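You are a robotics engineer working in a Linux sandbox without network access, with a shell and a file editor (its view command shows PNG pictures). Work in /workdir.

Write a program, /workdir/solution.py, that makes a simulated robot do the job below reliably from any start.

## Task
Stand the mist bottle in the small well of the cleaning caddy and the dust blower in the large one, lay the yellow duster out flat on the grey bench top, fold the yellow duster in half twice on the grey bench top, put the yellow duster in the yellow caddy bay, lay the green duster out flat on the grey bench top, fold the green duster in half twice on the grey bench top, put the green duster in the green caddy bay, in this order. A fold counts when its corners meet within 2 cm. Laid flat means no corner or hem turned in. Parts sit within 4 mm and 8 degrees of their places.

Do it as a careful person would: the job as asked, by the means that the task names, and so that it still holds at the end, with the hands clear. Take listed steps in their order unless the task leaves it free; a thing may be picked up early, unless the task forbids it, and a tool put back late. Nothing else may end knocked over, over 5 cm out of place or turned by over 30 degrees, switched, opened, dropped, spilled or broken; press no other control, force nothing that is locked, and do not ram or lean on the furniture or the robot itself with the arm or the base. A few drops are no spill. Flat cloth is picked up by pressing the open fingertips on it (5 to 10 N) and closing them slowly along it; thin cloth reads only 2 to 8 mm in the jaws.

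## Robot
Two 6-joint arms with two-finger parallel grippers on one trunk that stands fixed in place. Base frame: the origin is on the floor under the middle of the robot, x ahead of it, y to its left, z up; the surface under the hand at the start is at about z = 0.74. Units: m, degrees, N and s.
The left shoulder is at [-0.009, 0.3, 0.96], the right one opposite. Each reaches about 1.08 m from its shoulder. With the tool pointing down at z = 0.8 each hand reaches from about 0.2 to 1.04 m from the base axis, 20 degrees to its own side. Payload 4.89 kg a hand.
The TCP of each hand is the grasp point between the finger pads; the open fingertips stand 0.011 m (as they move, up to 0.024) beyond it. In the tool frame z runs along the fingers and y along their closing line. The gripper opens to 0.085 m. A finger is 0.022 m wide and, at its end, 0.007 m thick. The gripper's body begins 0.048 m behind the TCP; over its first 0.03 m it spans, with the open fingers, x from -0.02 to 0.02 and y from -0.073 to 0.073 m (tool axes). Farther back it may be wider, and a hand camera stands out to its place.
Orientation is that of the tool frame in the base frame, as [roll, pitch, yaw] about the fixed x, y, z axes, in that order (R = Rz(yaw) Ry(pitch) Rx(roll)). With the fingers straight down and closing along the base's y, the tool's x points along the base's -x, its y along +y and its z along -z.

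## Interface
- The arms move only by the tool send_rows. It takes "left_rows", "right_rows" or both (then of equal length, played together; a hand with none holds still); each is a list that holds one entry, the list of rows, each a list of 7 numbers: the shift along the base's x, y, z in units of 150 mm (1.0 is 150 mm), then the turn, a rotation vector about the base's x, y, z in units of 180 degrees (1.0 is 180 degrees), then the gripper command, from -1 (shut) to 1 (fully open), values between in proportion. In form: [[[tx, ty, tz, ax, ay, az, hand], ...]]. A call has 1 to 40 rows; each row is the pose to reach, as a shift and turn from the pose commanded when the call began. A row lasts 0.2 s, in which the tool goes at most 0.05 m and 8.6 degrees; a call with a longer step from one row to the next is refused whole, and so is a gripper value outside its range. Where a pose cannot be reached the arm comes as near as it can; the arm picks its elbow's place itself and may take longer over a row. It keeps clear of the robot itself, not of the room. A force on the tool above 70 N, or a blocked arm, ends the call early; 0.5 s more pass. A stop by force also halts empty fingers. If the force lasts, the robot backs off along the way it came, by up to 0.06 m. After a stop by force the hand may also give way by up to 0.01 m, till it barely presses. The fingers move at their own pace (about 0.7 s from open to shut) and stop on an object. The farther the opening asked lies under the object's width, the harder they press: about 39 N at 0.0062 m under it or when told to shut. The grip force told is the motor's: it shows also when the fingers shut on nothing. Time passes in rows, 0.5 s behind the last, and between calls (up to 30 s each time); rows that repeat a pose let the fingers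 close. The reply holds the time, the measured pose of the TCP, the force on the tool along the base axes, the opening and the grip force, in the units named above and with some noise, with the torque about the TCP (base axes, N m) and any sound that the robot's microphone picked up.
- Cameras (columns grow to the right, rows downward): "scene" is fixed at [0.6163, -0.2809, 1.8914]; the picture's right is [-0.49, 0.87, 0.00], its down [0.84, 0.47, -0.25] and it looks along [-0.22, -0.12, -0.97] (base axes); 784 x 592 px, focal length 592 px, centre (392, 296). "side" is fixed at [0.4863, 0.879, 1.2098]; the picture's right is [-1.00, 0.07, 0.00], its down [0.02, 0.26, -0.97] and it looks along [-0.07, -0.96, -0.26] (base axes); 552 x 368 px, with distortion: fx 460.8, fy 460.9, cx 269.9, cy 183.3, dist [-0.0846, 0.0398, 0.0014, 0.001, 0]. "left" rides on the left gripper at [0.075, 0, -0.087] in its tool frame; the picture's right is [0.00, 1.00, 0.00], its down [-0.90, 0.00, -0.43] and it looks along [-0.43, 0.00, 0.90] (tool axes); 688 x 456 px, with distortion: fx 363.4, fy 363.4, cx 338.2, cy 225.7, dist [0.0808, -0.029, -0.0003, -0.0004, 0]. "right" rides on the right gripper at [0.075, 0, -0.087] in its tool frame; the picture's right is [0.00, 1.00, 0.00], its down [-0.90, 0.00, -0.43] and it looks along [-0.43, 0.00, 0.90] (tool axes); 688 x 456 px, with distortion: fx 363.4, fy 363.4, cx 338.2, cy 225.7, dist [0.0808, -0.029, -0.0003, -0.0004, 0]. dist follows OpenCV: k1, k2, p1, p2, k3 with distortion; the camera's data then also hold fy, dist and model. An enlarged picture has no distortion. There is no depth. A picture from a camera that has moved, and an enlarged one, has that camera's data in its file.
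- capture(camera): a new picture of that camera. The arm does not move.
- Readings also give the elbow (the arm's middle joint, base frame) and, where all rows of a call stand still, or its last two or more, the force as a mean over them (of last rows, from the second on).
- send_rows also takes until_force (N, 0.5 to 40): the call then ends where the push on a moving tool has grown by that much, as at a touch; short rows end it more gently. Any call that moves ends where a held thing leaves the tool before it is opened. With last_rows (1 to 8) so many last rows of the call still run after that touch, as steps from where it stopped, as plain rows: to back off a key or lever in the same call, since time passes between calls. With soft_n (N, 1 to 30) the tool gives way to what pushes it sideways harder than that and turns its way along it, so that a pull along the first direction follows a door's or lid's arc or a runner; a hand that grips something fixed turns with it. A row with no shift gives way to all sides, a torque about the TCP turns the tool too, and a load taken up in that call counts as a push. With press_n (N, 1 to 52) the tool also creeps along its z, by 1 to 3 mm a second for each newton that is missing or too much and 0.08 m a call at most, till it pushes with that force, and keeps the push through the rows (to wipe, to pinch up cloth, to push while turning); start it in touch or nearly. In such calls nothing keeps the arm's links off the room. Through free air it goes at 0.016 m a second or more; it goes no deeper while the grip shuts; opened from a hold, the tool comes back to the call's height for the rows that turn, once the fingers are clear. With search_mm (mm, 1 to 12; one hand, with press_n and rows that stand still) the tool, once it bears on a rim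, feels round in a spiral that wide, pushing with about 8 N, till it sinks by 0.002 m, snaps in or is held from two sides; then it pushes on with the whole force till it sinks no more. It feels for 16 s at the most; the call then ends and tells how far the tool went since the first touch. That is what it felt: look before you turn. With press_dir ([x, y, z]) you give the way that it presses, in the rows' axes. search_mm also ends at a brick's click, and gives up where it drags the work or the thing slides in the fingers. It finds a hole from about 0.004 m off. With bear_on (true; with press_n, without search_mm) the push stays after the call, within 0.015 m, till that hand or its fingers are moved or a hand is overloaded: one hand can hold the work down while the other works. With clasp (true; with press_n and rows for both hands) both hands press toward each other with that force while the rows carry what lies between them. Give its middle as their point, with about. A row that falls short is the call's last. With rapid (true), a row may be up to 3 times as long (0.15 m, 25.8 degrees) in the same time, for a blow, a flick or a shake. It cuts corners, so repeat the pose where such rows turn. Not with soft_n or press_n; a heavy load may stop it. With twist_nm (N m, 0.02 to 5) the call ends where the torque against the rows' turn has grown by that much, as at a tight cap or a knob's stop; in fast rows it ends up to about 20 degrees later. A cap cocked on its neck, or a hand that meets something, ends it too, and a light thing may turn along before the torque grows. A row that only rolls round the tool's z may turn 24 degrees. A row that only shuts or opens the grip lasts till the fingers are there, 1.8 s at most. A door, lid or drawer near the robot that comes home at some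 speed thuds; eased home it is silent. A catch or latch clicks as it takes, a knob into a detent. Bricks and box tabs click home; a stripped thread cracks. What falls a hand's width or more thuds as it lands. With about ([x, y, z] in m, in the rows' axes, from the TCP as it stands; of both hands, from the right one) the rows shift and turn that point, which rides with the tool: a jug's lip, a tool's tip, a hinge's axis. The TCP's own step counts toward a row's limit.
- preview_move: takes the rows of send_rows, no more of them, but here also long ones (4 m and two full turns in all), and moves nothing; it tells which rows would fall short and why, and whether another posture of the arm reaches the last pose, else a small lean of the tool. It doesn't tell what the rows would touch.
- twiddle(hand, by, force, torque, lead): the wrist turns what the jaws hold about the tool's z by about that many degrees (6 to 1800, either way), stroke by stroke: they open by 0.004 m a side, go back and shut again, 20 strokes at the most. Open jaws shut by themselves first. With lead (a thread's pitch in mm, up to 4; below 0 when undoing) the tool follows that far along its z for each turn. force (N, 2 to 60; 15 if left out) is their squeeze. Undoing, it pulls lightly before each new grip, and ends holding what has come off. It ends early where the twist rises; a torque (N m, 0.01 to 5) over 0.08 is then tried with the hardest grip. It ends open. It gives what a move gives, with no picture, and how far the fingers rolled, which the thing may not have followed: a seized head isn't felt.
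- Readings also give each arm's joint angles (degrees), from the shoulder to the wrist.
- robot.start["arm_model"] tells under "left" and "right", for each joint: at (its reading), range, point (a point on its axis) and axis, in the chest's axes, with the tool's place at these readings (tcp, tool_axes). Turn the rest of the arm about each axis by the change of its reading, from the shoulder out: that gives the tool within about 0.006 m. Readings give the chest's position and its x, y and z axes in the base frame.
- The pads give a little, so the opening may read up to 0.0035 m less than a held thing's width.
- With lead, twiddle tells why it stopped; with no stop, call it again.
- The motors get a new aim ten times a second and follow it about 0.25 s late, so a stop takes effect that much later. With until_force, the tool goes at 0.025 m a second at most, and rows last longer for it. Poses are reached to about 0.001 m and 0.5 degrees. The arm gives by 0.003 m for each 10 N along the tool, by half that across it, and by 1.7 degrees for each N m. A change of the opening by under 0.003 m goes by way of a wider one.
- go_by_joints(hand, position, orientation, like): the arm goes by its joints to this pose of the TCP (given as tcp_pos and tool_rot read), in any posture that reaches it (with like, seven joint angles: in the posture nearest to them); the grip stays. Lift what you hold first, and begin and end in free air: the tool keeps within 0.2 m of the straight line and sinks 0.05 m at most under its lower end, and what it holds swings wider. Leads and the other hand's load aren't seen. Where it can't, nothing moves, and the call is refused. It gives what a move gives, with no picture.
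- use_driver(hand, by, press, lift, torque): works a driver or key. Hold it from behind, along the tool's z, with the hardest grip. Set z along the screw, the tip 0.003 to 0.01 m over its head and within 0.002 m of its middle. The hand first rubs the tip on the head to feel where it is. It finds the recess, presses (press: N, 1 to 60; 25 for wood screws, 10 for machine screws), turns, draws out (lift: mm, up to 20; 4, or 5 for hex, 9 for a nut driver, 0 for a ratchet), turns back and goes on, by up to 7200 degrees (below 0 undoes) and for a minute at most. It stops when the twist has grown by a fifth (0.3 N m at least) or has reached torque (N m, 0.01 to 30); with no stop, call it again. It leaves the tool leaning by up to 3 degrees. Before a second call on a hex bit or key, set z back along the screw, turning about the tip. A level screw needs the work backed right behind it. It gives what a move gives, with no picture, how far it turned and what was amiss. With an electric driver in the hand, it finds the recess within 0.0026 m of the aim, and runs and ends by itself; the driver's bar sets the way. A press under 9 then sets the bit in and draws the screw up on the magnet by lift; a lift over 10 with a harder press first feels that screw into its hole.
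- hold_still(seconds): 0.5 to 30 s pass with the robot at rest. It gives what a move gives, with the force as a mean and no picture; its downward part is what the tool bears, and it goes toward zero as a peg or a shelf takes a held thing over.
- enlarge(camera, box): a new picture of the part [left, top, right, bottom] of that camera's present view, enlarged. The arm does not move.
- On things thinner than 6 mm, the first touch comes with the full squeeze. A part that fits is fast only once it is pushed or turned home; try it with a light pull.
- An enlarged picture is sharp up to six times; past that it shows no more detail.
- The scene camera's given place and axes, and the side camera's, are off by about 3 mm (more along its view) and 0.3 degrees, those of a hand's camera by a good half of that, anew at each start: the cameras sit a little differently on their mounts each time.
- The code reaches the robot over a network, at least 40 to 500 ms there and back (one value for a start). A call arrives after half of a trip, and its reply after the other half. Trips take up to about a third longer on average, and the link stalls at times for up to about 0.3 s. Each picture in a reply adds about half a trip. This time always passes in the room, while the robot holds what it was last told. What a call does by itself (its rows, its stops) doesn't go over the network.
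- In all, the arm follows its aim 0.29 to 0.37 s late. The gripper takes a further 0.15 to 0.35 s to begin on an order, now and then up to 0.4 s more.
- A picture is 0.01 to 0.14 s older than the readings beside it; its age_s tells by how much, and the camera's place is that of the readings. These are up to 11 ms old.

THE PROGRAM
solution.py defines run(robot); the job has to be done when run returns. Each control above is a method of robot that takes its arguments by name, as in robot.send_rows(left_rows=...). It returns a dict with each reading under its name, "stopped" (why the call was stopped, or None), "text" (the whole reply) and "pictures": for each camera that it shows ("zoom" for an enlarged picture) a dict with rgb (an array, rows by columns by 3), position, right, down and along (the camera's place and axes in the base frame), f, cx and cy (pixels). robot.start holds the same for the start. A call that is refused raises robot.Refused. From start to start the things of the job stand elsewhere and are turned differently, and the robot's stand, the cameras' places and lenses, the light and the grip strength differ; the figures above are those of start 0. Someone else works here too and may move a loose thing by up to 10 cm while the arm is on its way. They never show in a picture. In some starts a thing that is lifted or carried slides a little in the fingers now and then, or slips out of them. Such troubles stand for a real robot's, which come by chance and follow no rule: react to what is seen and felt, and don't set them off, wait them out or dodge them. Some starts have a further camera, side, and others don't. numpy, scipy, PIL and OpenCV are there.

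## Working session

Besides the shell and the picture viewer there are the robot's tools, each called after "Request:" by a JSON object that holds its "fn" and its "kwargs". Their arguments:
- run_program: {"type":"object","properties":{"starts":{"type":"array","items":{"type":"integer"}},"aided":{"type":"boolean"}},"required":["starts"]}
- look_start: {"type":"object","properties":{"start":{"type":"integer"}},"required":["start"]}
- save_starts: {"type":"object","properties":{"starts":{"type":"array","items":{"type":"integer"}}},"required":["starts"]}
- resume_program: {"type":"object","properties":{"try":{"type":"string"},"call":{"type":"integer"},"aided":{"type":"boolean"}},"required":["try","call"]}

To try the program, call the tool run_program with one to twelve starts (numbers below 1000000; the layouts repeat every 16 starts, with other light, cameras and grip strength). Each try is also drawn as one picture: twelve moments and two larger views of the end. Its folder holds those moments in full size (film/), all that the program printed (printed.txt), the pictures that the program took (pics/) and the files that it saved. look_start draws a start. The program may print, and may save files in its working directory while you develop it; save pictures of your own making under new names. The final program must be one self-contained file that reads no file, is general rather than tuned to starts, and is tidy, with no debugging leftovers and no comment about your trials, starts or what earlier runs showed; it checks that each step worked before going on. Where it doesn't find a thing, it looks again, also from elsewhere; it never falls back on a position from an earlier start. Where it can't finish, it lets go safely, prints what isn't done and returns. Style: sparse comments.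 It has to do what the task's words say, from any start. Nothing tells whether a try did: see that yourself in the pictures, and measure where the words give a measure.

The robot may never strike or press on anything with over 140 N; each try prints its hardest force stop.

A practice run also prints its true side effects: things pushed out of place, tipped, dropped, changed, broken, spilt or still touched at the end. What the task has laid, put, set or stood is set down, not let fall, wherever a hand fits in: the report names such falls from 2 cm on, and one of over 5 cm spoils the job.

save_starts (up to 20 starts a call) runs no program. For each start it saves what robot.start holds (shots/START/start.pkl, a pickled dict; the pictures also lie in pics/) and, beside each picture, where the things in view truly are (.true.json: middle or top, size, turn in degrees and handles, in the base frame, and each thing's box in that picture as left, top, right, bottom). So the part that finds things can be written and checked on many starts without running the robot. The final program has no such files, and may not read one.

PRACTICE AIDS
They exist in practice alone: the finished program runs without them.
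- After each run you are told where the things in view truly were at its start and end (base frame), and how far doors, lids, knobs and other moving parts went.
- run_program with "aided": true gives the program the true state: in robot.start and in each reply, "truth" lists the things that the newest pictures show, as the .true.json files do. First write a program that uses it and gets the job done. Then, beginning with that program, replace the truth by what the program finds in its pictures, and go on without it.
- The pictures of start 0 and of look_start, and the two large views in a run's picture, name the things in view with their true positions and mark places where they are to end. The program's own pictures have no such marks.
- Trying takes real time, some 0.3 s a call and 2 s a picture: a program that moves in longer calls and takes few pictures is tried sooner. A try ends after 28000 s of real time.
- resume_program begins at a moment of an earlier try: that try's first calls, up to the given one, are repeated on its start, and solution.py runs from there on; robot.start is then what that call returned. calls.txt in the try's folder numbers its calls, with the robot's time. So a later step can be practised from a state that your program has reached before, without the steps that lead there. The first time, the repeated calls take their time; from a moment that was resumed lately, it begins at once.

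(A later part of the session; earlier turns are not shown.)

```bash
cd /workdir; cat dev/cloth.py
```

```text
from hands import *  #D
SIZE = 0.29
KEEN = 53
SPINE = way(190)
LIGHT = (0.038, 3)
P = dict(opening=0.042, inset=0.026, bias=0.003, force=14, limit=1e9, gap=0.02, stow=(0.065, 0.02))  #D

Spot = namedtuple('Spot', 'middle inner cost shift upright', defaults=(0.0, 1, 1))
Stance = namedtuple('Stance', 'cost middle inner shift yaw lean R balls')


def quadrilateral(xy):
    """The four outermost points, anticlockwise from the far left."""
    hull = cv2.convexHull(xy[:, :2].astype(np.float32))[:, 0].astype(float)
    pick = [int(np.argmax(hull @ way(45 + 90 * k)[:2])) for k in range(4)]
    for k in list(range(4)) * 3:
        d = hull[pick[(k + 1) % 4]] - hull[pick[k - 1]]
        pick[k] = int(np.argmax(hull @ vec(d[1], -d[0])))
    return np.c_[hull[pick], np.zeros(4)]


def squared(xy):
    """Where the lines along the four sides of an outline meet, anticlockwise from the far left."""
    quad, lines = quadrilateral(xy), []
    for a, b in zip(quad, np.roll(quad, -1, 0)):
        u = unit(b - a)
        s, off = (xy - a) @ u / max(norm(b - a), 1e-6), (xy - a) @ cross(UP, u)
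        side = xy[(np.abs(s - 0.5) < 0.38) & (np.abs(off) < 0.035), :2].astype(np.float32)
        if len(side) < 10:
            return quad
        dx, dy, x, y = cv2.fitLine(side, cv2.DIST_L1, 0, 1e-5, 1e-3).ravel()
        lines.append(cross(vec(x, y, 1), vec(x + dx, y + dy, 1)))
    meet = np.array([cross(lines[k - 1], lines[k]) for k in range(4)])
    meet = meet * XY / np.where(np.abs(meet[:, 2:]) > 1e-6, meet[:, 2:], 1e-6)
    return np.where(np.linalg.norm(meet - quad, axis=1, keepdims=True) < 0.05, meet, quad)


class Duster(Outline):
    def __init__(self, relief):
        super().__init__(relief)
        self.share = cv2.contourArea(self.xy[:, :2].astype(np.float32)) / SIZE ** 2
        self.middle = (self.xy.min(0) + self.xy.max(0)) / 2
        inner = cv2.erode(relief.mask.astype(np.uint8), disc(5)) > 0
        self.top = cv2.medianBlur(np.clip(relief.height * inner * 2000, 0, 255).astype(np.uint8), 25).max() / 2000
        self.corners = {int(i): self.corner(i) for i in self.peaks(35)}
        self.quad = squared(self.xy)
        self.sides = np.linalg.norm(np.roll(self.quad, -1, 0) - self.quad, axis=1)
        self.tips = np.array([self.xy[np.argmin(np.linalg.norm(self.xy - p, axis=1))] for p in self.quad])
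        self.blunt = np.linalg.norm(self.tips - self.quad, axis=1)
        self.keen = np.array([self.keenness[np.linalg.norm(self.xy - p, axis=1) < 0.025].max() for p in self.tips])
        self.turned = self.blunt * (self.keen < KEEN)
        quad = self.quad[:, :2].astype(np.float32)
        self.wavy = max(abs(cv2.pointPolygonTest(quad, tuple(map(float, p[:2])), True)) for p in self.xy)
        spokes = [turn(UP, -90 * k) @ (p - self.quad.mean(0)) for k, p in enumerate(self.quad)]
        self.square = self.quad.mean(0) + [turn(UP, 90 * k) @ unit(sum(spokes)) * SIZE / 2 ** 0.5 for k in range(4)]

    def slack(self, i, j):
        """How much nearer two corners lie than those of a flat duster."""
        return norm(self.square[i] - self.square[j]) - norm(self.tips[i] - self.tips[j])

    def flat(self, leeway):
        return (self.share > 0.955 - 0.025 * leeway and self.sides.min() > SIZE - 0.011 - 0.01 * leeway and self.top < 0.018
                and self.wavy < 0.009 + 0.01 * leeway ** 2 and self.blunt.max() < 0.012 + 0.016 * leeway ** 2
                and self.turned.max() < 0.011 + 0.012 * leeway ** 4)

    def measured(self, spine):
        """How far each point of the rim lies along, and in from, the side that faces this way."""
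        k = self.facing(spine)
        along = unit(self.quad[(k + 1) % 4] - self.quad[k])
        return (self.xy - self.quad[k]) @ along, (self.xy - self.quad[k]) @ cross(UP, along)

    def strip_gap(self):
        """How far apart the corners lie after one fold: what one layer is too long, the other is too short."""
        s, d = self.measured(SPINE)
        ends = [d[s < s.min() + 0.04].max(), d[s > s.max() - 0.04].max()]
        if min(ends) < 0.125 or np.ptp(s) < SIZE - 0.025 or self.share < 0.43 or self.top > 0.03:
            return 1.0
        return float(np.hypot(max(0, 2 * max(ends) + 0.004 - SIZE), max(0, np.ptp(s[d > 0.11]) - SIZE)))

    def stack_gap(self):
        """The same after two folds."""
        s, d = self.measured(way(180))
        if d.max() < 0.12 or self.share < 0.205 or self.top > 0.05:
            return 1.0
        return float(np.hypot(max(0, 2 * d.max() + 0.006 - SIZE), max(0, 1.3 * (np.ptp(s[d > 0.7 * d.max()]) + 0.002 - SIZE / 2))))

    def hems(self, i):
        runs = [self.xy[self.part(i + 3 * s, 14, s)] for s in (1, -1)]
        return runs, [unit(p[-4:].mean(0) - p[:4].mean(0)) for p in runs]

    def corner(self, i):
        """How much a point of the rim looks like a corner of the cloth: square, thin, with straight hems."""
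        runs, ways = self.hems(i)
        angle = np.degrees(np.arccos(np.clip(ways[0] @ ways[1], -1, 1)))
        wobble = max(np.abs((p - p.mean(0)) @ cross(UP, w)).max() for p, w in zip(runs, ways))
        thin = sorted(np.percentile(self.thick[self.part(i, 22, s)], 20) for s in (1, -1))
        return float(ramp(abs(angle - 86), 48, 12) * (0.7 + 0.3 * ramp(wobble, 0.005, 0.002))
                     * (0.2 + 0.45 * ramp(thin[0], 0.012, 0.006) + 0.35 * ramp(thin[1], 0.016, 0.006)))

    def apart(self, i, j):
        return min((i - j) % self.n, (j - i) % self.n) * self.STEP

    def holds(self):
        """Points of the rim worth taking hold of: its corners, and where a hem runs out of sight."""
        found = dict(self.corners)
        thin = ndimage.minimum_filter1d(self.thick < 0.007, 21, mode='wrap')
        for i in np.flatnonzero(thin & ~(np.roll(thin, 1) & np.roll(thin, -1))):
            if all(self.apart(i, j) > 0.05 for j in found):
                found[int(i)] = 0.0
        return found

    def pairs(self, widest):
        """(promise, i, j) for holding up the rim from point i to point j; best are two neighbouring corners."""
        holds, found = self.holds(), []
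        for i, j in itertools.permutations(holds, 2):
            part, d = self.part(i, (j - i) % self.n), norm(self.xy[i] - self.xy[j])
            if not 0.09 < d < widest or len(part) > self.n / 2:
                continue
            between = max([q for k, q in holds.items() if k in part[15:-15]], default=0)
            hem = np.mean(ramp(self.thick[part], 0.011, 0.006)) * ramp(d / len(part) / self.STEP, 0.75, 0.93)
            wide = (min(d, SIZE) - 4 * max(0, d - SIZE - 0.008)) / SIZE
            beyond = max(0, cv2.contourArea(self.xy[part, :2].astype(np.float32), True)) / SIZE ** 2
            sure = 0.7 * holds[i] * holds[j] + 0.2 * (holds[i] + holds[j]) - 0.4 * between - 1.5 * beyond
            found.append((sure + wide * (0.7 + 0.6 * hem), i, j))
        return sorted(found, reverse=True)

    def spots(self, i, opening):
        """Ways to pinch the rim at point i."""
        _, ways = self.hems(i)
        d = unit(cross(UP, ways[0] - ways[1]))
        sharp = float(ramp(ways[0] @ ways[1], -0.9, -0.3))
        found = []
        for angle, deeper in itertools.product((0, -40, 40), (0, 0.018, 0.036) if self.share < 0.7 else (0,)):
            u = turn(UP, angle) @ d
            middle = self.xy[i] + d * (0.016 - 0.007 * (1 - sharp) + deeper) + u * opening / 2
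            under = np.array([[middle + u * s + cross(UP, u) * t for s in np.linspace(-0.55, 0.65, 30) * opening]
                              for t in (-0.006, 0.006)])
            off = 1 - self.relief.covers(under).mean()
            hem = ramp(self.relief.seen(self.relief.lines, self.relief.behind(under)).max(1).min(), 0.025, 0.05)
            found.append(Spot(middle, u, abs(angle) / 100 + 2 * off + 20 * max(0, self.relief.at(under).max() - 0.007)
                              + 20 * deeper + 1.2 * hem * (1 - self.corners.get(i, 0))))
        return sorted(found, key=lambda spot: spot.cost)[:4]

    def run(self, a, b):
        """Points from a to b and the length of cloth up to each."""
        line = np.linspace(a, b, 100)
        line[:, 2] = ndimage.gaussian_filter1d(self.relief.at(line), 1.5)
        return line * XY, np.r_[0, np.cumsum(np.linalg.norm(np.diff(line, axis=0), axis=1))]

    def facing(self, d):
        """The side whose outside looks most nearly along d."""
        return int(np.argmax([cross(unit(self.quad[(k + 1) % 4] - self.quad[k]), UP) @ d for k in range(4)]))

    def halfway(self, k, inset):
        """The middle of side k by length of cloth, this far inside the rim."""
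        a, b = self.quad[k % 4], self.quad[(k + 1) % 4]
        along = unit(b - a)
        inward = cross(UP, along)
        line, s = self.run(a + along * 0.004 + inward * 0.02, b - along * 0.004 + inward * 0.02)
        p = line[np.searchsorted(s, s[-1] / 2)] - inward * 0.02
        rim = self.xy[np.abs((self.xy - p) @ along) < 0.012]
        rim = rim[np.linalg.norm(rim - p, axis=1) < 0.05]
        return p + inward * (inset + (np.median((rim - p) @ inward) if len(rim) else 0))


class Pinching(Lookout):
    """The pinches that work cloth."""

    def stances(self, hand, spots, opening, z):
        """The ways for a hand to stand on any of these spots with both fingertips, cheapest first."""
        found = []
        for p, d, cost, shift, upright in spots:
            for yaw, lean in itertools.product((heading(d) - 90, heading(d) + 90), range(-40, 41, 4 if len(spots) == 1 else 8)):
                R = down(yaw, lean)
                t, end = touching(p, R, opening, z), touching(p + d * shift * opening / 2, R, 0, z)
                (span, roll), (last, _) = stretch(hand, t + UP * 0.03, R), stretch(hand, end, R)
                if max(span, last) > 0.808 or abs(roll) > (168 if len(spots) == 1 else 155):
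                    continue
                balls = np.vstack([body(hand, t, R, opening), gripper(end, R)])
                if self.room.gap(balls) > 0.002:
                    found.append(Stance(cost + upright * abs(lean) / 60 + abs(wrap(yaw)) / (200 if len(spots) > 1 else 1000), p, d, shift, yaw, lean, R, balls))
        return sorted(found, key=lambda s: s.cost)

    def plans(self, spots, opening, z=FELT, either=True):
        """(cost, stance of each hand) for one or two lists of spots, the first the left hand's unless either; cheapest first."""
        found = []
        for hands in itertools.permutations(SIDE, len(spots)) if either else [SIDE]:
            for both in itertools.product(*[self.stances(h, s, opening, z) for h, s in zip(hands, spots)]):
                found.append((sum(s.cost for s in both), dict(zip(hands, both))))
        return (p for p in sorted(found, key=lambda p: p[0]) if len(spots) == 1 or gap(*[s.balls for s in p[1].values()]) > 0.012)

    def above(self, plan, opening, z=FELT):
        goals = {h: self.rest(h) for h in SIDE}
        for h, s in plan.items():
            t = touching(s.middle, s.R, opening, z)
            goals[h] = [(t + UP * 0.04, reaching(h, t + UP * 0.04, s.R, 0.812), jaw(opening)), (t - s.R[:, 2] * 0.005, s.R)]
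        return goals

    def press(self, hands, force, **options):
        for _ in range(4):
            self.a.play({h: [self.a.pose(h)] * 3 for h in hands}, press_n=force, **options)
            if min(self.a.force(h)[2] for h in hands) > (0.7 if force > 8 else 0.4) * force:
                break

    def pinch(self, plan, opening, z=FELT, force=6):
        """Pinch up a pleat; with shift the inner finger stays where it is."""
        a = self.a
        self.travel(self.above(plan, opening, z))
        self.press(plan, force)
        for h in plan: log('pressed', state(a, h))  #D
        closing = np.linspace(0, 1, 2 + int(opening / 0.006))[1:]
        # A row that only shuts the grip waits for the fingers; with a slight shift in each they close in one go.
        waver = 0.0006 * (np.arange(len(closing), 0, -1) % 2 * 2 - 1)
        a.play({h: [(a.pos(h) + s.inner * (opening / 2 * f if s.shift else w), a.rot(h), jaw(opening * (1 - f)))
                    for f, w in zip(closing, waver)] for h, s in plan.items()}, press_n=force)
        for h in plan: log('closed', state(a, h))  #D
        for again in range(3):
            weak = [h for h in plan if a.now[h + '_finger_force'] < 22 or a.width(h) > 0.007 and not again]
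            if weak:
                a.play({h: [(a.pos(h), a.rot(h), g) for g in (jaw(max(0.0032, a.width(h) + 0.0005)), SHUT)] for h in weak})
        for h in plan: log('pinched', state(a, h))  #D
        self.check(plan)

    def unpinch(self, inner, opening, more=0.0):
        """Press the pleat's foot on the bench and draw it out flat with the outer finger."""
        a = self.a
        self.press(inner, 4)
        for h in inner: log('landed', state(a, h))  #D
        a.play({h: [(a.pos(h) - d * (opening / 2 + more) * f - a.rot(h)[:, 2] * (tip(opening * f) - tip(0)), a.rot(h), jaw(opening * f))
                    for f in np.linspace(0, 1, 8)[1:]] for h, d in inner.items()}, press_n=4)
        for h in inner: log('unpinched', state(a, h))  #D

    def holding(self, hand):
        return self.a.grip[hand] == SHUT and self.a.width(hand) > 0.00025

    def check(self, hands, stopped=None):
        if stopped or not all(map(self.holding, hands)):
            raise Mishap(stopped or 'the cloth is not in the fingers')

    def carry(self, *steps, **options):
        self.check(steps[0], self.a.move({h: [s[h] for s in steps] for h in steps[0]}, **options))

    def tips(self, hand):
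        return self.a.pos(hand) + self.a.rot(hand)[:, 2] * tip(0)

    @staticmethod
    def held(hand, q, R):
        """A pose like R that puts the shut fingertips at q."""
        for _ in range(2):
            R = reaching(hand, q - R[:, 2] * tip(0), R, 0.808)
        return q - R[:, 2] * tip(0), R, SHUT

    def level(self, hand, q, yaw, lean):
        """A pose with both shut fingertips level on q, leaning as nearly as asked as the arm can."""
        for other in sorted(range(-36, 37, 4), key=lambda x: abs(x - lean)):
            R = down(yaw, other)
            if stretch(hand, touching(q, R, 0, q[2]), R)[0] < 0.803:
                return touching(q, R, 0, q[2]), R, SHUT
        return self.held(hand, q, down(yaw))


class Laundry(Pinching):
    """The work on the dusters, done on the clear strip of bench between the caddy and the wall."""
    astray = True
    n = 0  #D

    def survey(self, colour, low, high, tallest=0.07):
        """The relief of a duster within a rectangle of the bench, told apart from the bay's walls."""
        a, y = self.a, (low[1] + high[1]) / 2
        hand = 'right' if y < 0.03 else 'left'
        for x in max(0.3, low[0] + 0.12) - np.arange(0, 0.15, 0.01):
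            spots = [vec(x, y + s * 0.055 * SIDE[hand], 1.135) for s in (-1, 1)]
            R = reaching(hand, spots[0], down())
            if x < 0.27 or a.expect(hand, (spots[1], R)).project(vec(low[0], y, TOP))[1] > -5:
< truncated lines 275-432 >
...       if neat:
            self.unpinch(inner, opening, 0.006)
        else:
            a.move({h: [(None, None, jaw(0.025))] for h in SIDE})
        return d

    def shake_out(self, v, widest, opening, force):
        """Spread the cloth from two holds no wider apart than given, or else trail it from one; tell the width."""
        choice = self.choose(v, opening, widest)
        if choice:
            self.mark(v, 'spread', choice[0])  #D
            self.pinch(choice[0], opening, force=force)
            return self.spread(*choice, opening)
        holds = v.holds()
        for i in sorted(holds, key=lambda i: -holds[i] - 3 * norm(v.xy[i] - v.middle) - 0.3 * self.chance.random()):
            for _, plan in itertools.islice(self.plans([v.spots(i, opening)], opening), 6):
                (hand, stance), = plan.items()
                if self.route(self.above(plan, opening))[0] > 0:
                    self.mark(v, 'trail', plan)  #D
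                    self.pinch(plan, opening, force=force)
                    self.trail(hand, opening, -np.sign(stance.R[:, 1] @ stance.inner))
                    return 0.0
        raise Mishap('no hold within reach')

    def stroke(self, v, places, slides):
        """Press shut fingertips on two places and slide them; tell whether the arms could."""
        a = self.a
        spots = [[Spot(p, way(heading(u) + x), 0.1 * (x != 0)) for x in (0, 45, -45, 90)] for p, u in zip(places, slides)]
        for _, plan in itertools.islice(self.plans(spots, 0.0), 20):
            above = self.above(plan, 0.0)
            slide = {h: slides[int(norm(s.middle - places[0]) > 1e-6)] for h, s in plan.items()}
            start = {h: (*above[h][-1][:2], SHUT) for h in SIDE}
            if self.clearance({h: [(start[h][0] + slide[h] - UP * 0.005,)] for h in plan}, start) > 0 and self.route(above)[0] > 0:
                self.mark(v, 'stroke', plan)  #D
                self.travel(above)
                self.press(plan, 4, press_dir=[0, 0, -1])
                a.move({h: [(a.pos(h) + slide[h],)] for h in plan}, speed=0.025, press_n=4, press_dir=[0, 0, -1])
                log('drawn', slides, *[state(a, h) for h in plan])  #D
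                a.move({h: [(a.pos(h) + UP * 0.025,)] for h in plan})
                return True
        log('cannot draw')  #D
        return False

    def draw_out(self, v, pair):
        """Slide two corners to where those of a flat duster would lie."""
        ends = np.array([v.tips[k] + unit(v.square.mean(0) - v.square[k]) * (0.016 if v.keen[k] > KEEN else 0.035) for k in pair])
        apart = unit(ends[1] - ends[0])
        slides = v.square[pair,] - v.tips[pair,]
        slides += np.outer((-0.5, 0.5), apart) * (v.slack(*pair) + 0.006) - np.outer(slides @ apart, apart)
        x = (v.tips[pair,] + slides)[:, 0]
        slides[:, 0] += max(0, self.near + 0.02 - x.min()) - max(0, x.max() - self.wall + 0.03)
        return self.stroke(v, ends, slides)

    def smooth(self, v):
        for first in sorted(itertools.combinations(range(4), 2), key=lambda pair: -v.slack(*pair))[:3]:
            if self.draw_out(v, first):
                rest = tuple(k for k in range(4) if k not in first)
                if v.slack(*rest) > 0.012:
                    self.draw_out(v, rest)
                return True
        return False

    def flatten(self, colour, folded, tries=60):
        """Work the duster till it lies flat; give the look that shows it so."""
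        rounds, idle, mishaps, best, width, smoothed = 0, 0, 0, 0.0, 0.0, []
        for _ in range(tries):
            if time.time() - T0 > P['limit']: raise TimeoutError  #D
            try:
                if self.astray:
                    self.fetch(colour, *(LIGHT if folded and not mishaps else (0.045, 7)))
                    folded = False
                v = self.look(colour)
                if v.flat(np.clip(rounds / 16 - 0.1, 0, 1)):
                    return v
                if v.share > 0.8 and v.sides.min() > SIZE - 0.075:
                    rounds, smoothed = rounds + 1, smoothed + [v.share]
                    tucked = v.turned.max() > (0.011 if len(smoothed) > 1 else 0.02 if v.share > 0.93 else 1)
                    if not tucked and len(smoothed) <= 5 and np.sum(np.diff(smoothed) < 0.01) < 2 and self.smooth(v):
                        continue
                diagonal = width > 0.25 and v.share < 0.6
                idle = 0 if v.share > best + 0.05 else idle + (not diagonal or idle == 0)
                smoothed, best = [], max(best, v.share)
                stuck = idle > (1 if v.share < 0.6 else 3) and v.share < 0.8 or folded and v.share < 0.3
                widest = 0.8 * np.ptp(v.xy[:, 1]) if diagonal else 0.315 if v.share > 0.38 else 1.0
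                light = (v.share < 0.3 or v.share < 0.52 and (folded or idle > 0)) and not mishaps
                if light: log('LIGHT')  #D
                if folded and v.share < 0.56:
                    loose = -SPINE if v.share > 0.38 else way(45)
                    v.corners = {i: 1.0 for i in v.corners if (v.xy[i] - v.middle) @ loose > 0.04}
                width, mishaps, folded = self.shake_out(v, 0 if stuck else widest, *(LIGHT if light else (0.05, 6))), 0, False
                if not width:
                    best, idle = 0.0, 0
            except Mishap as e:  #D
                log('MISHAP', e, state(self.a, 'left'), state(self.a, 'right'))  #D
            #F except Mishap:
                self.let_go()
                mishaps += 1
                self.astray |= mishaps % 3 == 0
        return None

    def let_go(self):
        """Set down on the strip whatever cloth the hands still hold."""
        a = self.a
        raised = [h for h in SIDE if self.holding(h) and self.tips(h)[2] > TOP + 0.06]
        if len(raised) == 1:
            a.move(self.route({OTHER[raised[0]]: self.rest(OTHER[raised[0]])})[1])
            try:
                return self.trail(raised[0], 0.04, SIDE[raised[0]])
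            except Mishap:
                pass
        a.move({h: [self.held(h, at(self.tips(h), min(self.tips(h)[2], TOP + 0.03)), a.rot(h)) if self.holding(h) else (),
                    (None, None, max(a.grip[h], jaw(0.03)))] for h in SIDE})

    def laying(self, plan, spin, spine, ahead, length, tilt, drag, z=TOP):
        """The steps that lift a pinched fold, turn it by spin, and lay it down with its spine leading."""
        middle = sum(s.middle for s in plan.values()) / len(plan)
        hung = at(spine - ahead * (length + 0.02 + drag), z + length + 0.03)
        lifted, steps = at(middle - vec(0.015, 0, 0), hung[2]), []
        for p, f, least in ((lifted, 0, 0), (lifted, 0.6, 0), (hung, 1, 0),
                            (at(spine - ahead * (length + 0.01 + 0.4 * drag), z + length - 0.005 - drag / 8), 1, 0.5 * tilt),
                            (at(spine - ahead * 0.025, z + 0.03), 1, tilt), (at(spine, z + 0.012), 1, tilt)):
            spun, ridge = turn(UP, spin * f), turn(UP, spin * (f - 1) + 90) @ ahead
            for angle in np.arange(least, least + 40, 2):
                poses = {h: (p + spun @ (s.middle - middle), turn(ridge, angle) @ spun @ s.R) for h, s in plan.items()}
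                if all(stretch(h, q - R[:, 2] * tip(0), R)[0] < 0.806 for h, (q, R) in poses.items()):
                    break
            print('   ', round(angle), end='') if P.get('show') else 0  #D
            steps.append({h: self.held(h, *pose) for h, pose in poses.items()})
        print() if P.get('show') else 0  #D
        return steps

    def lay(self, plan, course):
        """Lift what is pinched, draw its ridge taut, lay it down and slip the fingers off it."""
        a = self.a
        self.carry(course(plan)[0], speed=0.1)
        if len(plan) == 2:
            apart = unit((self.tips('left') - self.tips('right')) * XY)
            before = norm(self.tips('left') - self.tips('right'))  #D
            a.move({h: [(a.pos(h) + apart * SIDE[h] * 0.012,)] for h in plan}, speed=0.008, until_force=1.5)
            log('tauten', norm(self.tips('left') - self.tips('right')) - before, (a.force('right') - a.force('left')) @ apart / 2)  #D
        steps = course({h: s._replace(middle=self.tips(h) * XY) for h, s in plan.items()})
        for h in plan: log('hung', state(a, h))  #D
        self.carry(*steps[1:3], speed=0.12, hold=2)
        self.carry(*steps[3:], speed=0.1)
        for h in plan: log('laid', state(a, h))  #D
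        a.move({h: [(a.pos(h) + UP * 0.012 * abs(a.rot(h)[2, 1]), None, jaw(0.028))] for h in plan}, speed=0.1)
        a.move({h: [(a.pos(h) - a.rot(h)[:, 2] * 0.04 + UP * 0.01,)] for h in plan}, speed=0.1)

    def folding(self, spots, across, spine, ahead, tilt, drag, opening):
        """How to pinch both ends of a line over the cloth and lay it down as the spine, what lay across now underneath."""
        spin, options = wrap(heading(ahead) - heading(across)), []
        for (cost, plan), less in itertools.product(itertools.islice(self.plans([[s] for s in spots], opening, either=False), 16), (0, 8, 16, 24)):
            options.append((cost + less / 30, plan, functools.partial(
                self.laying, spin=spin, spine=spine, ahead=ahead, length=SIZE / 2 - opening / 2, tilt=tilt - less, drag=drag)))
        for _, plan, course in sorted(options, key=lambda option: option[0]):
            steps = course(plan)
            if (all(abs(stretch(h, *step[h][:2])[1]) < 170 for step in steps for h in plan)
                    and self.clearance({h: [s[h] for s in steps] for h in plan}, steps[0]) > 0
                    and self.route(self.above(plan, opening))[0] > 0):
                log('tilt', course.keywords['tilt'], _, {h: (s.yaw, s.lean) for h, s in plan.items()}, [round(degrees(s[h][1] @ plan[h].R.T)) for h in plan for s in steps[2::3]])  #D
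                return plan, course
            if P.get('why'): print({h: (round(s.yaw), s.lean) for h, s in plan.items()}, [round(stretch(h, *step[h][:2])[1]) for h in plan for step in steps], self.clearance({h: [s[h] for s in steps] for h in plan}, steps[0]), self.why())  #D
        raise Mishap('the fold is out of reach')

    def first_fold(self, v, opening=0.04):
        """Fold the duster into a slightly slanting strip, whose middle both arms can reach."""
        k = v.facing(way(0))
        ends = [v.halfway(k + j, 0.014) for j in (1, 3)]
        across = unit(cross(UP, ends[0] - ends[1]))
        plan, course = self.folding([Spot(p - across * 0.002, across, 0, 0) for p in ends], across,
                                    vec(self.near + 0.05, self.mid, 0), SPINE, 30, 0.07, opening)
        self.mark(v, 'fold', plan); log('FOLD', 1)  #D
        self.pinch(plan, opening, force=9)
        self.lay(plan, course)

    def second_fold(self, v, opening=0.042):
        """Fold the strip across, its spine toward the robot."""
        opening = P['opening']  #D
        k = v.facing(SPINE)
        spine, hems = v.halfway(k, 0.016), v.halfway(k + 2, P['inset'])
        across = cross(unit(spine - hems), UP)
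        spots = [Spot(p - across * P['bias'], across, 0, 0, upright) for p, upright in ((hems, 3), (spine, 1))]
        plan, course = self.folding(spots, across, vec(self.near + 0.06, self.mid, 0), way(180), 26, 0.05, opening)
        self.mark(v, 'fold', plan); log('FOLD', 2, P['opening'], P['inset'], P['force'])  #D
        self.pinch(plan, opening, force=P['force'])
        log('CATCH', self.a.width('left'), self.a.width('right'))  #D
        if P.get('hook') and P['hook'](plan): return  #D
        self.lay(plan, course)

    def stow(self, colour, v, opening=0.065):
        """Take the folded duster by its spine and lay it in its bay."""
        k, z = v.facing(way(180)), FELT + 0.006
        opening, least = P['stow']  #D
        inner, ahead = cross(UP, unit(v.quad[(k + 1) % 4] - v.quad[k])), -self.caddy.R[:, 0]
        course = functools.partial(self.laying, spin=wrap(heading(-ahead) - heading(inner)), spine=self.bay(colour) + ahead * 0.042,
                                   ahead=ahead, length=SIZE / 2 - least - opening / 4, tilt=0, drag=0, z=TOP + 0.01)
        for _, plan in self.plans([[Spot(v.halfway(k, inset), inner, 20 * inset) for inset in (least, least + 0.008)]], opening, z):
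            (hand, _), = plan.items()
            steps = course(plan)
            if (self.clearance({hand: [step[hand] for step in steps]}, {OTHER[hand]: self.rest(OTHER[hand])[0], **steps[0]}) > 0
                    and self.route(self.above(plan, opening, z))[0] > 0):
                self.mark(v, 'stow', plan); log('STOW', P['stow'], {h: (s.yaw, s.lean) for h, s in plan.items()})  #D
                self.pinch(plan, opening, z, force=9)
                self.lay({hand: plan[hand]._replace(middle=self.tips(hand) * XY)}, course)
                self.astray = True
                return
        raise Mishap('no hold within reach')

    def stowed(self, colour, limit):
        """Whether the duster lies folded within its bay."""
        self.watch_caddy()
        middle = self.bay(colour)
        v = self.survey(colour, middle[:2] - 0.13, middle[:2] + 0.13)
        beyond = np.abs((v.relief.grid.points(FLOOR) - middle) @ self.caddy.R).max(2) > BAY[0] / 2
        spilt = (v.relief.patches & beyond).sum() * v.relief.grid.res ** 2
        log('INBAY', v.stack_gap(), spilt, (v.middle - middle)[:2])  #D
        return v.stack_gap() < limit and spilt < 0.0004

    def fold_and_stow(self, colour, v, limit):
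        """Take a flat duster through the steps, each only if the look before it shows the last one done."""
        for step, ready in ((self.first_fold, lambda v: v.flat(1)), (self.second_fold, lambda v: v.strip_gap() < limit),
                            (functools.partial(self.stow, colour), lambda v: v.stack_gap() < limit)):
            for tries_left in (2, 1, 0):
                seen, v = v or self.look(colour), None
                if not ready(seen):
                    log('REDO', seen.strip_gap(), seen.stack_gap())  #D
                    return False
                try:
                    step(seen)
                    break
                except Mishap as e:  #D
                    log('MISHAP', e, state(self.a, 'left'), state(self.a, 'right'))  #D
                #F except Mishap:
                    self.let_go()
                    if not tries_left:
                        return False
        return self.stowed(colour, limit)

    def launder(self, colour, tries=8):
        """Tell whether the duster could be laid flat, folded twice and put in its bay."""
        self.astray = True
        for n in range(tries):
            v = self.flatten(colour, n > 0)
            try:
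                if v and self.fold_and_stow(colour, v, P['gap'] + 0.001 * n):
                    return True
            except Mishap as e:  #D
                log('MISHAP', e, state(self.a, 'left'), state(self.a, 'right'))  #D
            #F except Mishap:
                self.let_go()
        return False
```

Request:
{"fn": "run_program", "kwargs": {"starts": [352,354,355,366,358,361,368,370,371,382,372,381]}}

```text
start 352: the program ran to its end; ended at 467 s after 225 calls; force stops 0; side effects: none; picture: runs/030_start352/film.png
truly, at the start (base frame, m): mist bottle middle [0.444, -0.123, 0.8], turned -54.0 degrees; dust blower middle [0.593, -0.365, 0.799], turned -172.0 degrees; yellow duster middle [0.555, -0.772, 0.765]; grey bench top top [0.648, -0.227, 0.74], turned -90.0 degrees; yellow caddy bay top [0.585, -0.192, 0.744], turned -90.0 degrees; green duster middle [0.712, -0.797, 0.762]; green caddy bay top [0.392, -0.192, 0.744], turned -90.0 degrees; cleaning caddy middle [0.488, -0.155, 0.753], turned -90.0 degrees; cloth tub middle [0.644, -0.78, 0.765], turned -99.0 degrees
truly, at the end (base frame, m): mist bottle middle [0.444, -0.123, 0.8], turned -54.0 degrees; dust blower middle [0.593, -0.365, 0.799], turned -172.0 degrees; yellow duster middle [0.807, 0.006, 0.748]; grey bench top top [0.648, -0.227, 0.74], turned -90.0 degrees; yellow caddy bay top [0.585, -0.192, 0.744], turned -90.0 degrees; green duster middle [0.712, -0.797, 0.761]; green caddy bay top [0.392, -0.192, 0.744], turned -90.0 degrees; teal t-shirt middle [0.607, 0.325, 0.774]; wash basket middle [0.51, 0.332, 0.775], turned -90.0 degrees; teal t-shirt middle [0.413, 0.34, 0.774]; cleaning caddy middle [0.488, -0.155, 0.753], turned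 -90.0 degrees; cloth tub middle [0.644, -0.78, 0.765], turned -99.0 degrees

start 354: the program ran to its end; ended at 303 s after 153 calls; force stops 0; side effects: none; picture: runs/030_start354/film.png
truly, at the start (base frame, m): mist bottle middle [0.577, -0.19, 0.8], turned 116.0 degrees; dust blower middle [0.449, 0.076, 0.799], turned 167.0 degrees; yellow duster middle [0.668, -0.475, 0.765]; grey bench top top [0.598, -0.177, 0.74], turned -90.0 degrees; yellow caddy bay top [0.535, -0.142, 0.744], turned -90.0 degrees; green duster middle [0.513, -0.439, 0.762]; green caddy bay top [0.342, -0.142, 0.744], turned -90.0 degrees; cloth tub middle [0.58, -0.46, 0.765], turned 77.0 degrees; cleaning caddy middle [0.438, -0.105, 0.753], turned -90.0 degrees
truly, at the end (base frame, m): mist bottle middle [0.577, -0.19, 0.8], turned 116.0 degrees; dust blower middle [0.449, 0.076, 0.799], turned 167.0 degrees; yellow duster middle [0.754, 0.005, 0.746]; grey bench top top [0.598, -0.177, 0.74], turned -90.0 degrees; yellow caddy bay top [0.535, -0.142, 0.744], turned -90.0 degrees; green duster middle [0.514, -0.441, 0.761]; green caddy bay top [0.342, -0.142, 0.744], turned -90.0 degrees; teal t-shirt middle [0.557, 0.375, 0.774]; cloth tub middle [0.58, -0.461, 0.765], turned 77.0 degrees; wash basket middle [0.46, 0.382, 0.775], turned -90.0 degrees; teal t-shirt middle [0.363, 0.39, 0.774]; cleaning caddy middle [0.438, -0.105, 0.753], turned -90.0 degrees

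start 355: the program ran to its end; ended at 392 s after 199 calls; force stops 0; side effects: none; picture: runs/030_start355/film.png
truly, at the start (base frame, m): mist bottle middle [0.415, 0.122, 0.758], turned -88.0 degrees; dust blower middle [0.696, -0.403, 0.799], turned -126.0 degrees; yellow duster middle [0.513, -0.762, 0.765]; grey bench top top [0.648, -0.277, 0.74], turned -90.0 degrees; yellow caddy bay top [0.585, -0.242, 0.744], turned -90.0 degrees; green duster middle [0.67, -0.733, 0.762]; green caddy bay top [0.392, -0.242, 0.744], turned -90.0 degrees; cloth tub middle [0.599, -0.74, 0.765], turned -80.0 degrees; cleaning caddy middle [0.488, -0.205, 0.753], turned -90.0 degrees; teal t-shirt middle [0.607, 0.275, 0.774]; wash basket middle [0.51, 0.282, 0.775], turned -90.0 degrees
truly, at the end (base frame, m): mist bottle middle [0.415, 0.122, 0.758], turned -88.0 degrees; dust blower middle [0.696, -0.403, 0.799], turned -126.0 degrees; yellow duster middle [0.792, -0.045, 0.752]; grey bench top top [0.648, -0.277, 0.74], turned -90.0 degrees; yellow caddy bay top [0.585, -0.242, 0.744], turned -90.0 degrees; green duster middle [0.669, -0.733, 0.761]; green caddy bay top [0.392, -0.242, 0.744], turned -90.0 degrees; teal t-shirt middle [0.607, 0.275, 0.774]; wash basket middle [0.51, 0.282, 0.775], turned -90.0 degrees; teal t-shirt middle [0.413, 0.29, 0.774]; cloth tub middle [0.599, -0.74, 0.765], turned -80.0 degrees; cleaning caddy middle [0.488, -0.205, 0.753], turned -90.0 degrees

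start 366: the program ran to its end; ended at 459 s after 214 calls; force stops 0; side effects: none; picture: runs/030_start366/film.png
truly, at the start (base frame, m): mist bottle middle [0.604, -0.214, 0.8], turned -44.0 degrees; dust blower middle [0.656, -0.367, 0.799], turned -107.0 degrees; yellow duster middle [0.396, -0.701, 0.765]; grey bench top top [0.648, -0.227, 0.74], turned -90.0 degrees; yellow caddy bay top [0.585, -0.192, 0.744], turned -90.0 degrees; green duster middle [0.554, -0.683, 0.762]; green caddy bay top [0.392, -0.192, 0.744], turned -90.0 degrees; cleaning caddy middle [0.488, -0.155, 0.753], turned -90.0 degrees; cloth tub middle [0.484, -0.685, 0.765], turned -84.0 degrees
truly, at the end (base frame, m): mist bottle middle [0.604, -0.214, 0.8], turned -43.0 degrees; dust blower middle [0.656, -0.367, 0.799], turned -107.0 degrees; yellow duster middle [0.809, 0.007, 0.746]; grey bench top top [0.648, -0.227, 0.74], turned -90.0 degrees; yellow caddy bay top [0.585, -0.192, 0.744], turned -90.0 degrees; green duster middle [0.554, -0.683, 0.761]; green caddy bay top [0.392, -0.192, 0.744], turned -90.0 degrees; teal t-shirt middle [0.607, 0.324, 0.774]; wash basket middle [0.51, 0.332, 0.775], turned -90.0 degrees; teal t-shirt middle [0.413, 0.34, 0.774]; cloth tub middle [0.484, -0.685, 0.765], turned -84.0 degrees; cleaning caddy middle [0.488, -0.155, 0.753], turned -90.0 degrees

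start 358: the program ran to its end; ended at 323 s after 178 calls; force stops 0; side effects: none; picture: runs/030_start358/film.png
truly, at the start (base frame, m): mist bottle middle [0.475, -0.026, 0.8], turned -90.0 degrees; dust blower middle [0.513, 0.097, 0.811], turned -49.0 degrees; yellow duster middle [0.459, -0.617, 0.765]; grey bench top top [0.598, -0.077, 0.74], turned -90.0 degrees; yellow caddy bay top [0.535, -0.042, 0.744], turned -90.0 degrees; green duster middle [0.618, -0.629, 0.762]; green caddy bay top [0.342, -0.042, 0.744], turned -90.0 degrees; cloth tub middle [0.548, -0.618, 0.765], turned -94.0 degrees; cleaning caddy middle [0.438, -0.005, 0.753], turned -90.0 degrees
truly, at the end (base frame, m): mist bottle middle [0.473, -0.026, 0.8], turned -90.0 degrees; dust blower middle [0.511, 0.097, 0.811], turned -49.0 degrees; yellow duster middle [0.748, 0.003, 0.746]; grey bench top top [0.598, -0.077, 0.74], turned -90.0 degrees; yellow caddy bay top [0.533, -0.042, 0.744], turned -90.0 degrees; green duster middle [0.616, -0.629, 0.761]; green caddy bay top [0.34, -0.041, 0.744], turned -90.0 degrees; teal t-shirt middle [0.557, 0.475, 0.774]; wash basket middle [0.46, 0.482, 0.775], turned -90.0 degrees; teal t-shirt middle [0.363, 0.49, 0.774]; cloth tub middle [0.548, -0.618, 0.765], turned -94.0 degrees

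start 361: the program ran to its end; ended at 364 s after 185 calls; force stops 0; side effects: none; picture: runs/030_start361/film.png
truly, at the start (base frame, m): mist bottle middle [0.433, -0.238, 0.8], turned -162.0 degrees; dust blower middle [0.545, -0.214, 0.803], turned 72.0 degrees; yellow duster middle [0.646, -0.594, 0.765]; grey bench top top [0.648, -0.227, 0.74], turned -90.0 degrees; yellow caddy bay top [0.585, -0.192, 0.744], turned -90.0 degrees; green duster middle [0.489, -0.569, 0.762]; green caddy bay top [0.392, -0.192, 0.744], turned -90.0 degrees; cleaning caddy middle [0.488, -0.155, 0.753], turned -90.0 degrees; cloth tub middle [0.558, -0.586, 0.765], turned 81.0 degrees
truly, at the end (base frame, m): mist bottle middle [0.433, -0.238, 0.8], turned -162.0 degrees; dust blower middle [0.545, -0.214, 0.803], turned 72.0 degrees; yellow duster middle [0.799, 0.0, 0.748]; grey bench top top [0.648, -0.227, 0.74], turned -90.0 degrees; yellow caddy bay top [0.585, -0.192, 0.744], turned -90.0 degrees; green duster middle [0.49, -0.569, 0.761]; green caddy bay top [0.392, -0.192, 0.744], turned -90.0 degrees; teal t-shirt middle [0.607, 0.325, 0.774]; wash basket middle [0.51, 0.332, 0.775], turned -90.0 degrees; cloth tub middle [0.558, -0.586, 0.765], turned 81.0 degrees; teal t-shirt middle [0.413, 0.34, 0.774]; cleaning caddy middle [0.488, -0.155, 0.753], turned -90.0 degrees

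start 368: the program ran to its end; ended at 431 s after 212 calls; force stops 0; side effects: none; picture: runs/030_start368/film.png
truly, at the start (base frame, m): mist bottle middle [0.444, -0.123, 0.8], turned -54.0 degrees; dust blower middle [0.593, -0.365, 0.799], turned -172.0 degrees; yellow duster middle [0.555, -0.772, 0.765]; grey bench top top [0.648, -0.227, 0.74], turned -90.0 degrees; yellow caddy bay top [0.585, -0.192, 0.744], turned -90.0 degrees; green duster middle [0.712, -0.797, 0.762]; green caddy bay top [0.392, -0.192, 0.744], turned -90.0 degrees; cleaning caddy middle [0.488, -0.155, 0.753], turned -90.0 degrees; cloth tub middle [0.644, -0.78, 0.765], turned -99.0 degrees
truly, at the end (base frame, m): mist bottle middle [0.444, -0.123, 0.8], turned -54.0 degrees; dust blower middle [0.593, -0.365, 0.799], turned -172.0 degrees; yellow duster middle [0.786, 0.001, 0.748]; grey bench top top [0.648, -0.227, 0.74], turned -90.0 degrees; yellow caddy bay top [0.585, -0.192, 0.744], turned -90.0 degrees; green duster middle [0.711, -0.797, 0.761]; green caddy bay top [0.392, -0.192, 0.744], turned -90.0 degrees; teal t-shirt middle [0.607, 0.325, 0.774]; wash basket middle [0.51, 0.332, 0.775], turned -90.0 degrees; teal t-shirt middle [0.413, 0.34, 0.774]; cleaning caddy middle [0.488, -0.155, 0.753], turned -90.0 degrees; cloth tub middle [0.644, -0.78, 0.765], turned -99.0 degrees

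start 370: the program ran to its end; ended at 443 s after 197 calls; force stops 0; side effects: none; picture: runs/030_start370/film.png
truly, at the start (base frame, m): mist bottle middle [0.577, -0.19, 0.8], turned 116.0 degrees; dust blower middle [0.449, 0.076, 0.799], turned 167.0 degrees; yellow duster middle [0.668, -0.475, 0.765]; grey bench top top [0.598, -0.177, 0.74], turned -90.0 degrees; yellow caddy bay top [0.535, -0.142, 0.744], turned -90.0 degrees; green duster middle [0.513, -0.439, 0.762]; green caddy bay top [0.342, -0.142, 0.744], turned -90.0 degrees; cleaning caddy middle [0.438, -0.105, 0.753], turned -90.0 degrees; cloth tub middle [0.58, -0.46, 0.765], turned 77.0 degrees
truly, at the end (base frame, m): mist bottle middle [0.577, -0.19, 0.8], turned 116.0 degrees; dust blower middle [0.449, 0.076, 0.799], turned 167.0 degrees; yellow duster middle [0.758, -0.001, 0.746]; grey bench top top [0.598, -0.177, 0.74], turned -90.0 degrees; yellow caddy bay top [0.535, -0.142, 0.744], turned -90.0 degrees; green duster middle [0.513, -0.439, 0.761]; green caddy bay top [0.342, -0.142, 0.744], turned -90.0 degrees; teal t-shirt middle [0.557, 0.375, 0.774]; cloth tub middle [0.58, -0.46, 0.765], turned 77.0 degrees; wash basket middle [0.46, 0.382, 0.775], turned -90.0 degrees; teal t-shirt middle [0.363, 0.39, 0.774]; cleaning caddy middle [0.438, -0.105, 0.753], turned -90.0 degrees

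start 371: the program ran to its end; ended at 277 s after 139 calls; force stops 0; side effects: none; picture: runs/030_start371/film.png
truly, at the start (base frame, m): mist bottle middle [0.415, 0.121, 0.758], turned -88.0 degrees; dust blower middle [0.696, -0.403, 0.799], turned -126.0 degrees; yellow duster middle [0.513, -0.762, 0.765]; grey bench top top [0.648, -0.277, 0.74], turned -90.0 degrees; yellow caddy bay top [0.584, -0.242, 0.744], turned -90.0 degrees; green duster middle [0.669, -0.733, 0.762]; green caddy bay top [0.391, -0.242, 0.744], turned -90.0 degrees; cleaning caddy middle [0.488, -0.205, 0.753], turned -90.0 degrees; cloth tub middle [0.599, -0.74, 0.765], turned -80.0 degrees
truly, at the end (base frame, m): mist bottle middle [0.415, 0.121, 0.758], turned -88.0 degrees; dust blower middle [0.696, -0.403, 0.799], turned -126.0 degrees; yellow duster middle [0.807, -0.053, 0.75]; grey bench top top [0.648, -0.277, 0.74], turned -90.0 degrees; yellow caddy bay top [0.584, -0.242, 0.744], turned -90.0 degrees; green duster middle [0.668, -0.734, 0.761]; green caddy bay top [0.391, -0.242, 0.744], turned -90.0 degrees; teal t-shirt middle [0.607, 0.274, 0.774]; wash basket middle [0.51, 0.282, 0.775], turned -90.0 degrees; teal t-shirt middle [0.413, 0.29, 0.774]; cloth tub middle [0.599, -0.74, 0.765], turned -80.0 degrees; cleaning caddy middle [0.488, -0.205, 0.753], turned -90.0 degrees

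start 382: the program ran to its end; ended at 286 s after 139 calls; force stops 0; side effects: cloth yellow is still touched; picture: runs/030_start382/film.png
truly, at the start (base frame, m): mist bottle middle [0.604, -0.214, 0.8], turned -43.0 degrees; dust blower middle [0.656, -0.367, 0.799], turned -107.0 degrees; yellow duster middle [0.396, -0.7, 0.765]; grey bench top top [0.648, -0.227, 0.74], turned -90.0 degrees; yellow caddy bay top [0.585, -0.192, 0.744], turned -90.0 degrees; green duster middle [0.555, -0.683, 0.762]; green caddy bay top [0.392, -0.192, 0.744], turned -90.0 degrees; cleaning caddy middle [0.488, -0.155, 0.753], turned -90.0 degrees; cloth tub middle [0.484, -0.685, 0.765], turned -84.0 degrees
truly, at the end (base frame, m): mist bottle middle [0.604, -0.214, 0.8], turned -43.0 degrees; dust blower middle [0.656, -0.367, 0.799], turned -107.0 degrees; yellow duster middle [0.865, 0.12, 0.747]; grey bench top top [0.648, -0.227, 0.74], turned -90.0 degrees; yellow caddy bay top [0.585, -0.192, 0.744], turned -90.0 degrees; green duster middle [0.554, -0.683, 0.761]; green caddy bay top [0.392, -0.192, 0.744], turned -90.0 degrees; teal t-shirt middle [0.607, 0.325, 0.774]; wash basket middle [0.51, 0.332, 0.775], turned -90.0 degrees; cloth tub middle [0.484, -0.685, 0.765], turned -84.0 degrees; cleaning caddy middle [0.488, -0.155, 0.753], turned -90.0 degrees; teal t-shirt middle [0.413, 0.34, 0.774]

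start 372: the program ran to its end; ended at 386 s after 177 calls; force stops 0; side effects: cloth yellow is still touched; picture: runs/030_start372/film.png
truly, at the start (base frame, m): mist bottle middle [0.456, -0.312, 0.796], turned -171.0 degrees; dust blower middle [0.534, -0.043, 0.811], turned 86.0 degrees; yellow duster middle [0.534, -0.71, 0.765]; grey bench top top [0.648, -0.227, 0.74], turned -90.0 degrees; yellow caddy bay top [0.585, -0.192, 0.744], turned -90.0 degrees; green duster middle [0.689, -0.746, 0.762]; green caddy bay top [0.392, -0.192, 0.744], turned -90.0 degrees; cleaning caddy middle [0.488, -0.155, 0.753], turned -90.0 degrees; cloth tub middle [0.622, -0.724, 0.765], turned -103.0 degrees
truly, at the end (base frame, m): mist bottle middle [0.456, -0.312, 0.796], turned -171.0 degrees; dust blower middle [0.534, -0.043, 0.811], turned 86.0 degrees; yellow duster middle [0.838, -0.014, 0.743]; grey bench top top [0.648, -0.227, 0.74], turned -90.0 degrees; yellow caddy bay top [0.585, -0.192, 0.744], turned -90.0 degrees; green duster middle [0.689, -0.746, 0.761]; green caddy bay top [0.392, -0.192, 0.744], turned -90.0 degrees; cleaning caddy middle [0.488, -0.155, 0.753], turned -90.0 degrees; teal t-shirt middle [0.607, 0.325, 0.774]; wash basket middle [0.51, 0.332, 0.775], turned -90.0 degrees; teal t-shirt middle [0.413, 0.34, 0.774]
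crash, see log

start 381: the program ran to its end; ended at 339 s after 163 calls; force stops 0; side effects: none; picture: runs/030_start381/film.png
truly, at the start (base frame, m): mist bottle middle [0.449, -0.048, 0.796], turned 102.0 degrees; dust blower middle [0.649, -0.386, 0.799], turned -50.0 degrees; yellow duster middle [0.649, -0.582, 0.765]; grey bench top top [0.648, -0.277, 0.74], turned -90.0 degrees; yellow caddy bay top [0.585, -0.242, 0.744], turned -90.0 degrees; green duster middle [0.493, -0.611, 0.762]; green caddy bay top [0.392, -0.242, 0.744], turned -90.0 degrees; cleaning caddy middle [0.488, -0.205, 0.753], turned -90.0 degrees; cloth tub middle [0.563, -0.604, 0.765], turned 101.0 degrees; teal t-shirt middle [0.413, 0.29, 0.774]; wash basket middle [0.51, 0.282, 0.775], turned -90.0 degrees
truly, at the end (base frame, m): mist bottle middle [0.449, -0.048, 0.796], turned 102.0 degrees; dust blower middle [0.649, -0.386, 0.799], turned -50.0 degrees; yellow duster middle [0.833, -0.052, 0.758]; grey bench top top [0.648, -0.277, 0.74], turned -90.0 degrees; yellow caddy bay top [0.585, -0.242, 0.744], turned -90.0 degrees; green duster middle [0.493, -0.612, 0.761]; green caddy bay top [0.392, -0.242, 0.744], turned -90.0 degrees; teal t-shirt middle [0.607, 0.275, 0.774]; cloth tub middle [0.563, -0.604, 0.765], turned 101.0 degrees; wash basket middle [0.51, 0.282, 0.775], turned -90.0 degrees; teal t-shirt middle [0.413, 0.29, 0.774]; cleaning caddy middle [0.488, -0.205, 0.753], turned -90.0 degrees
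```

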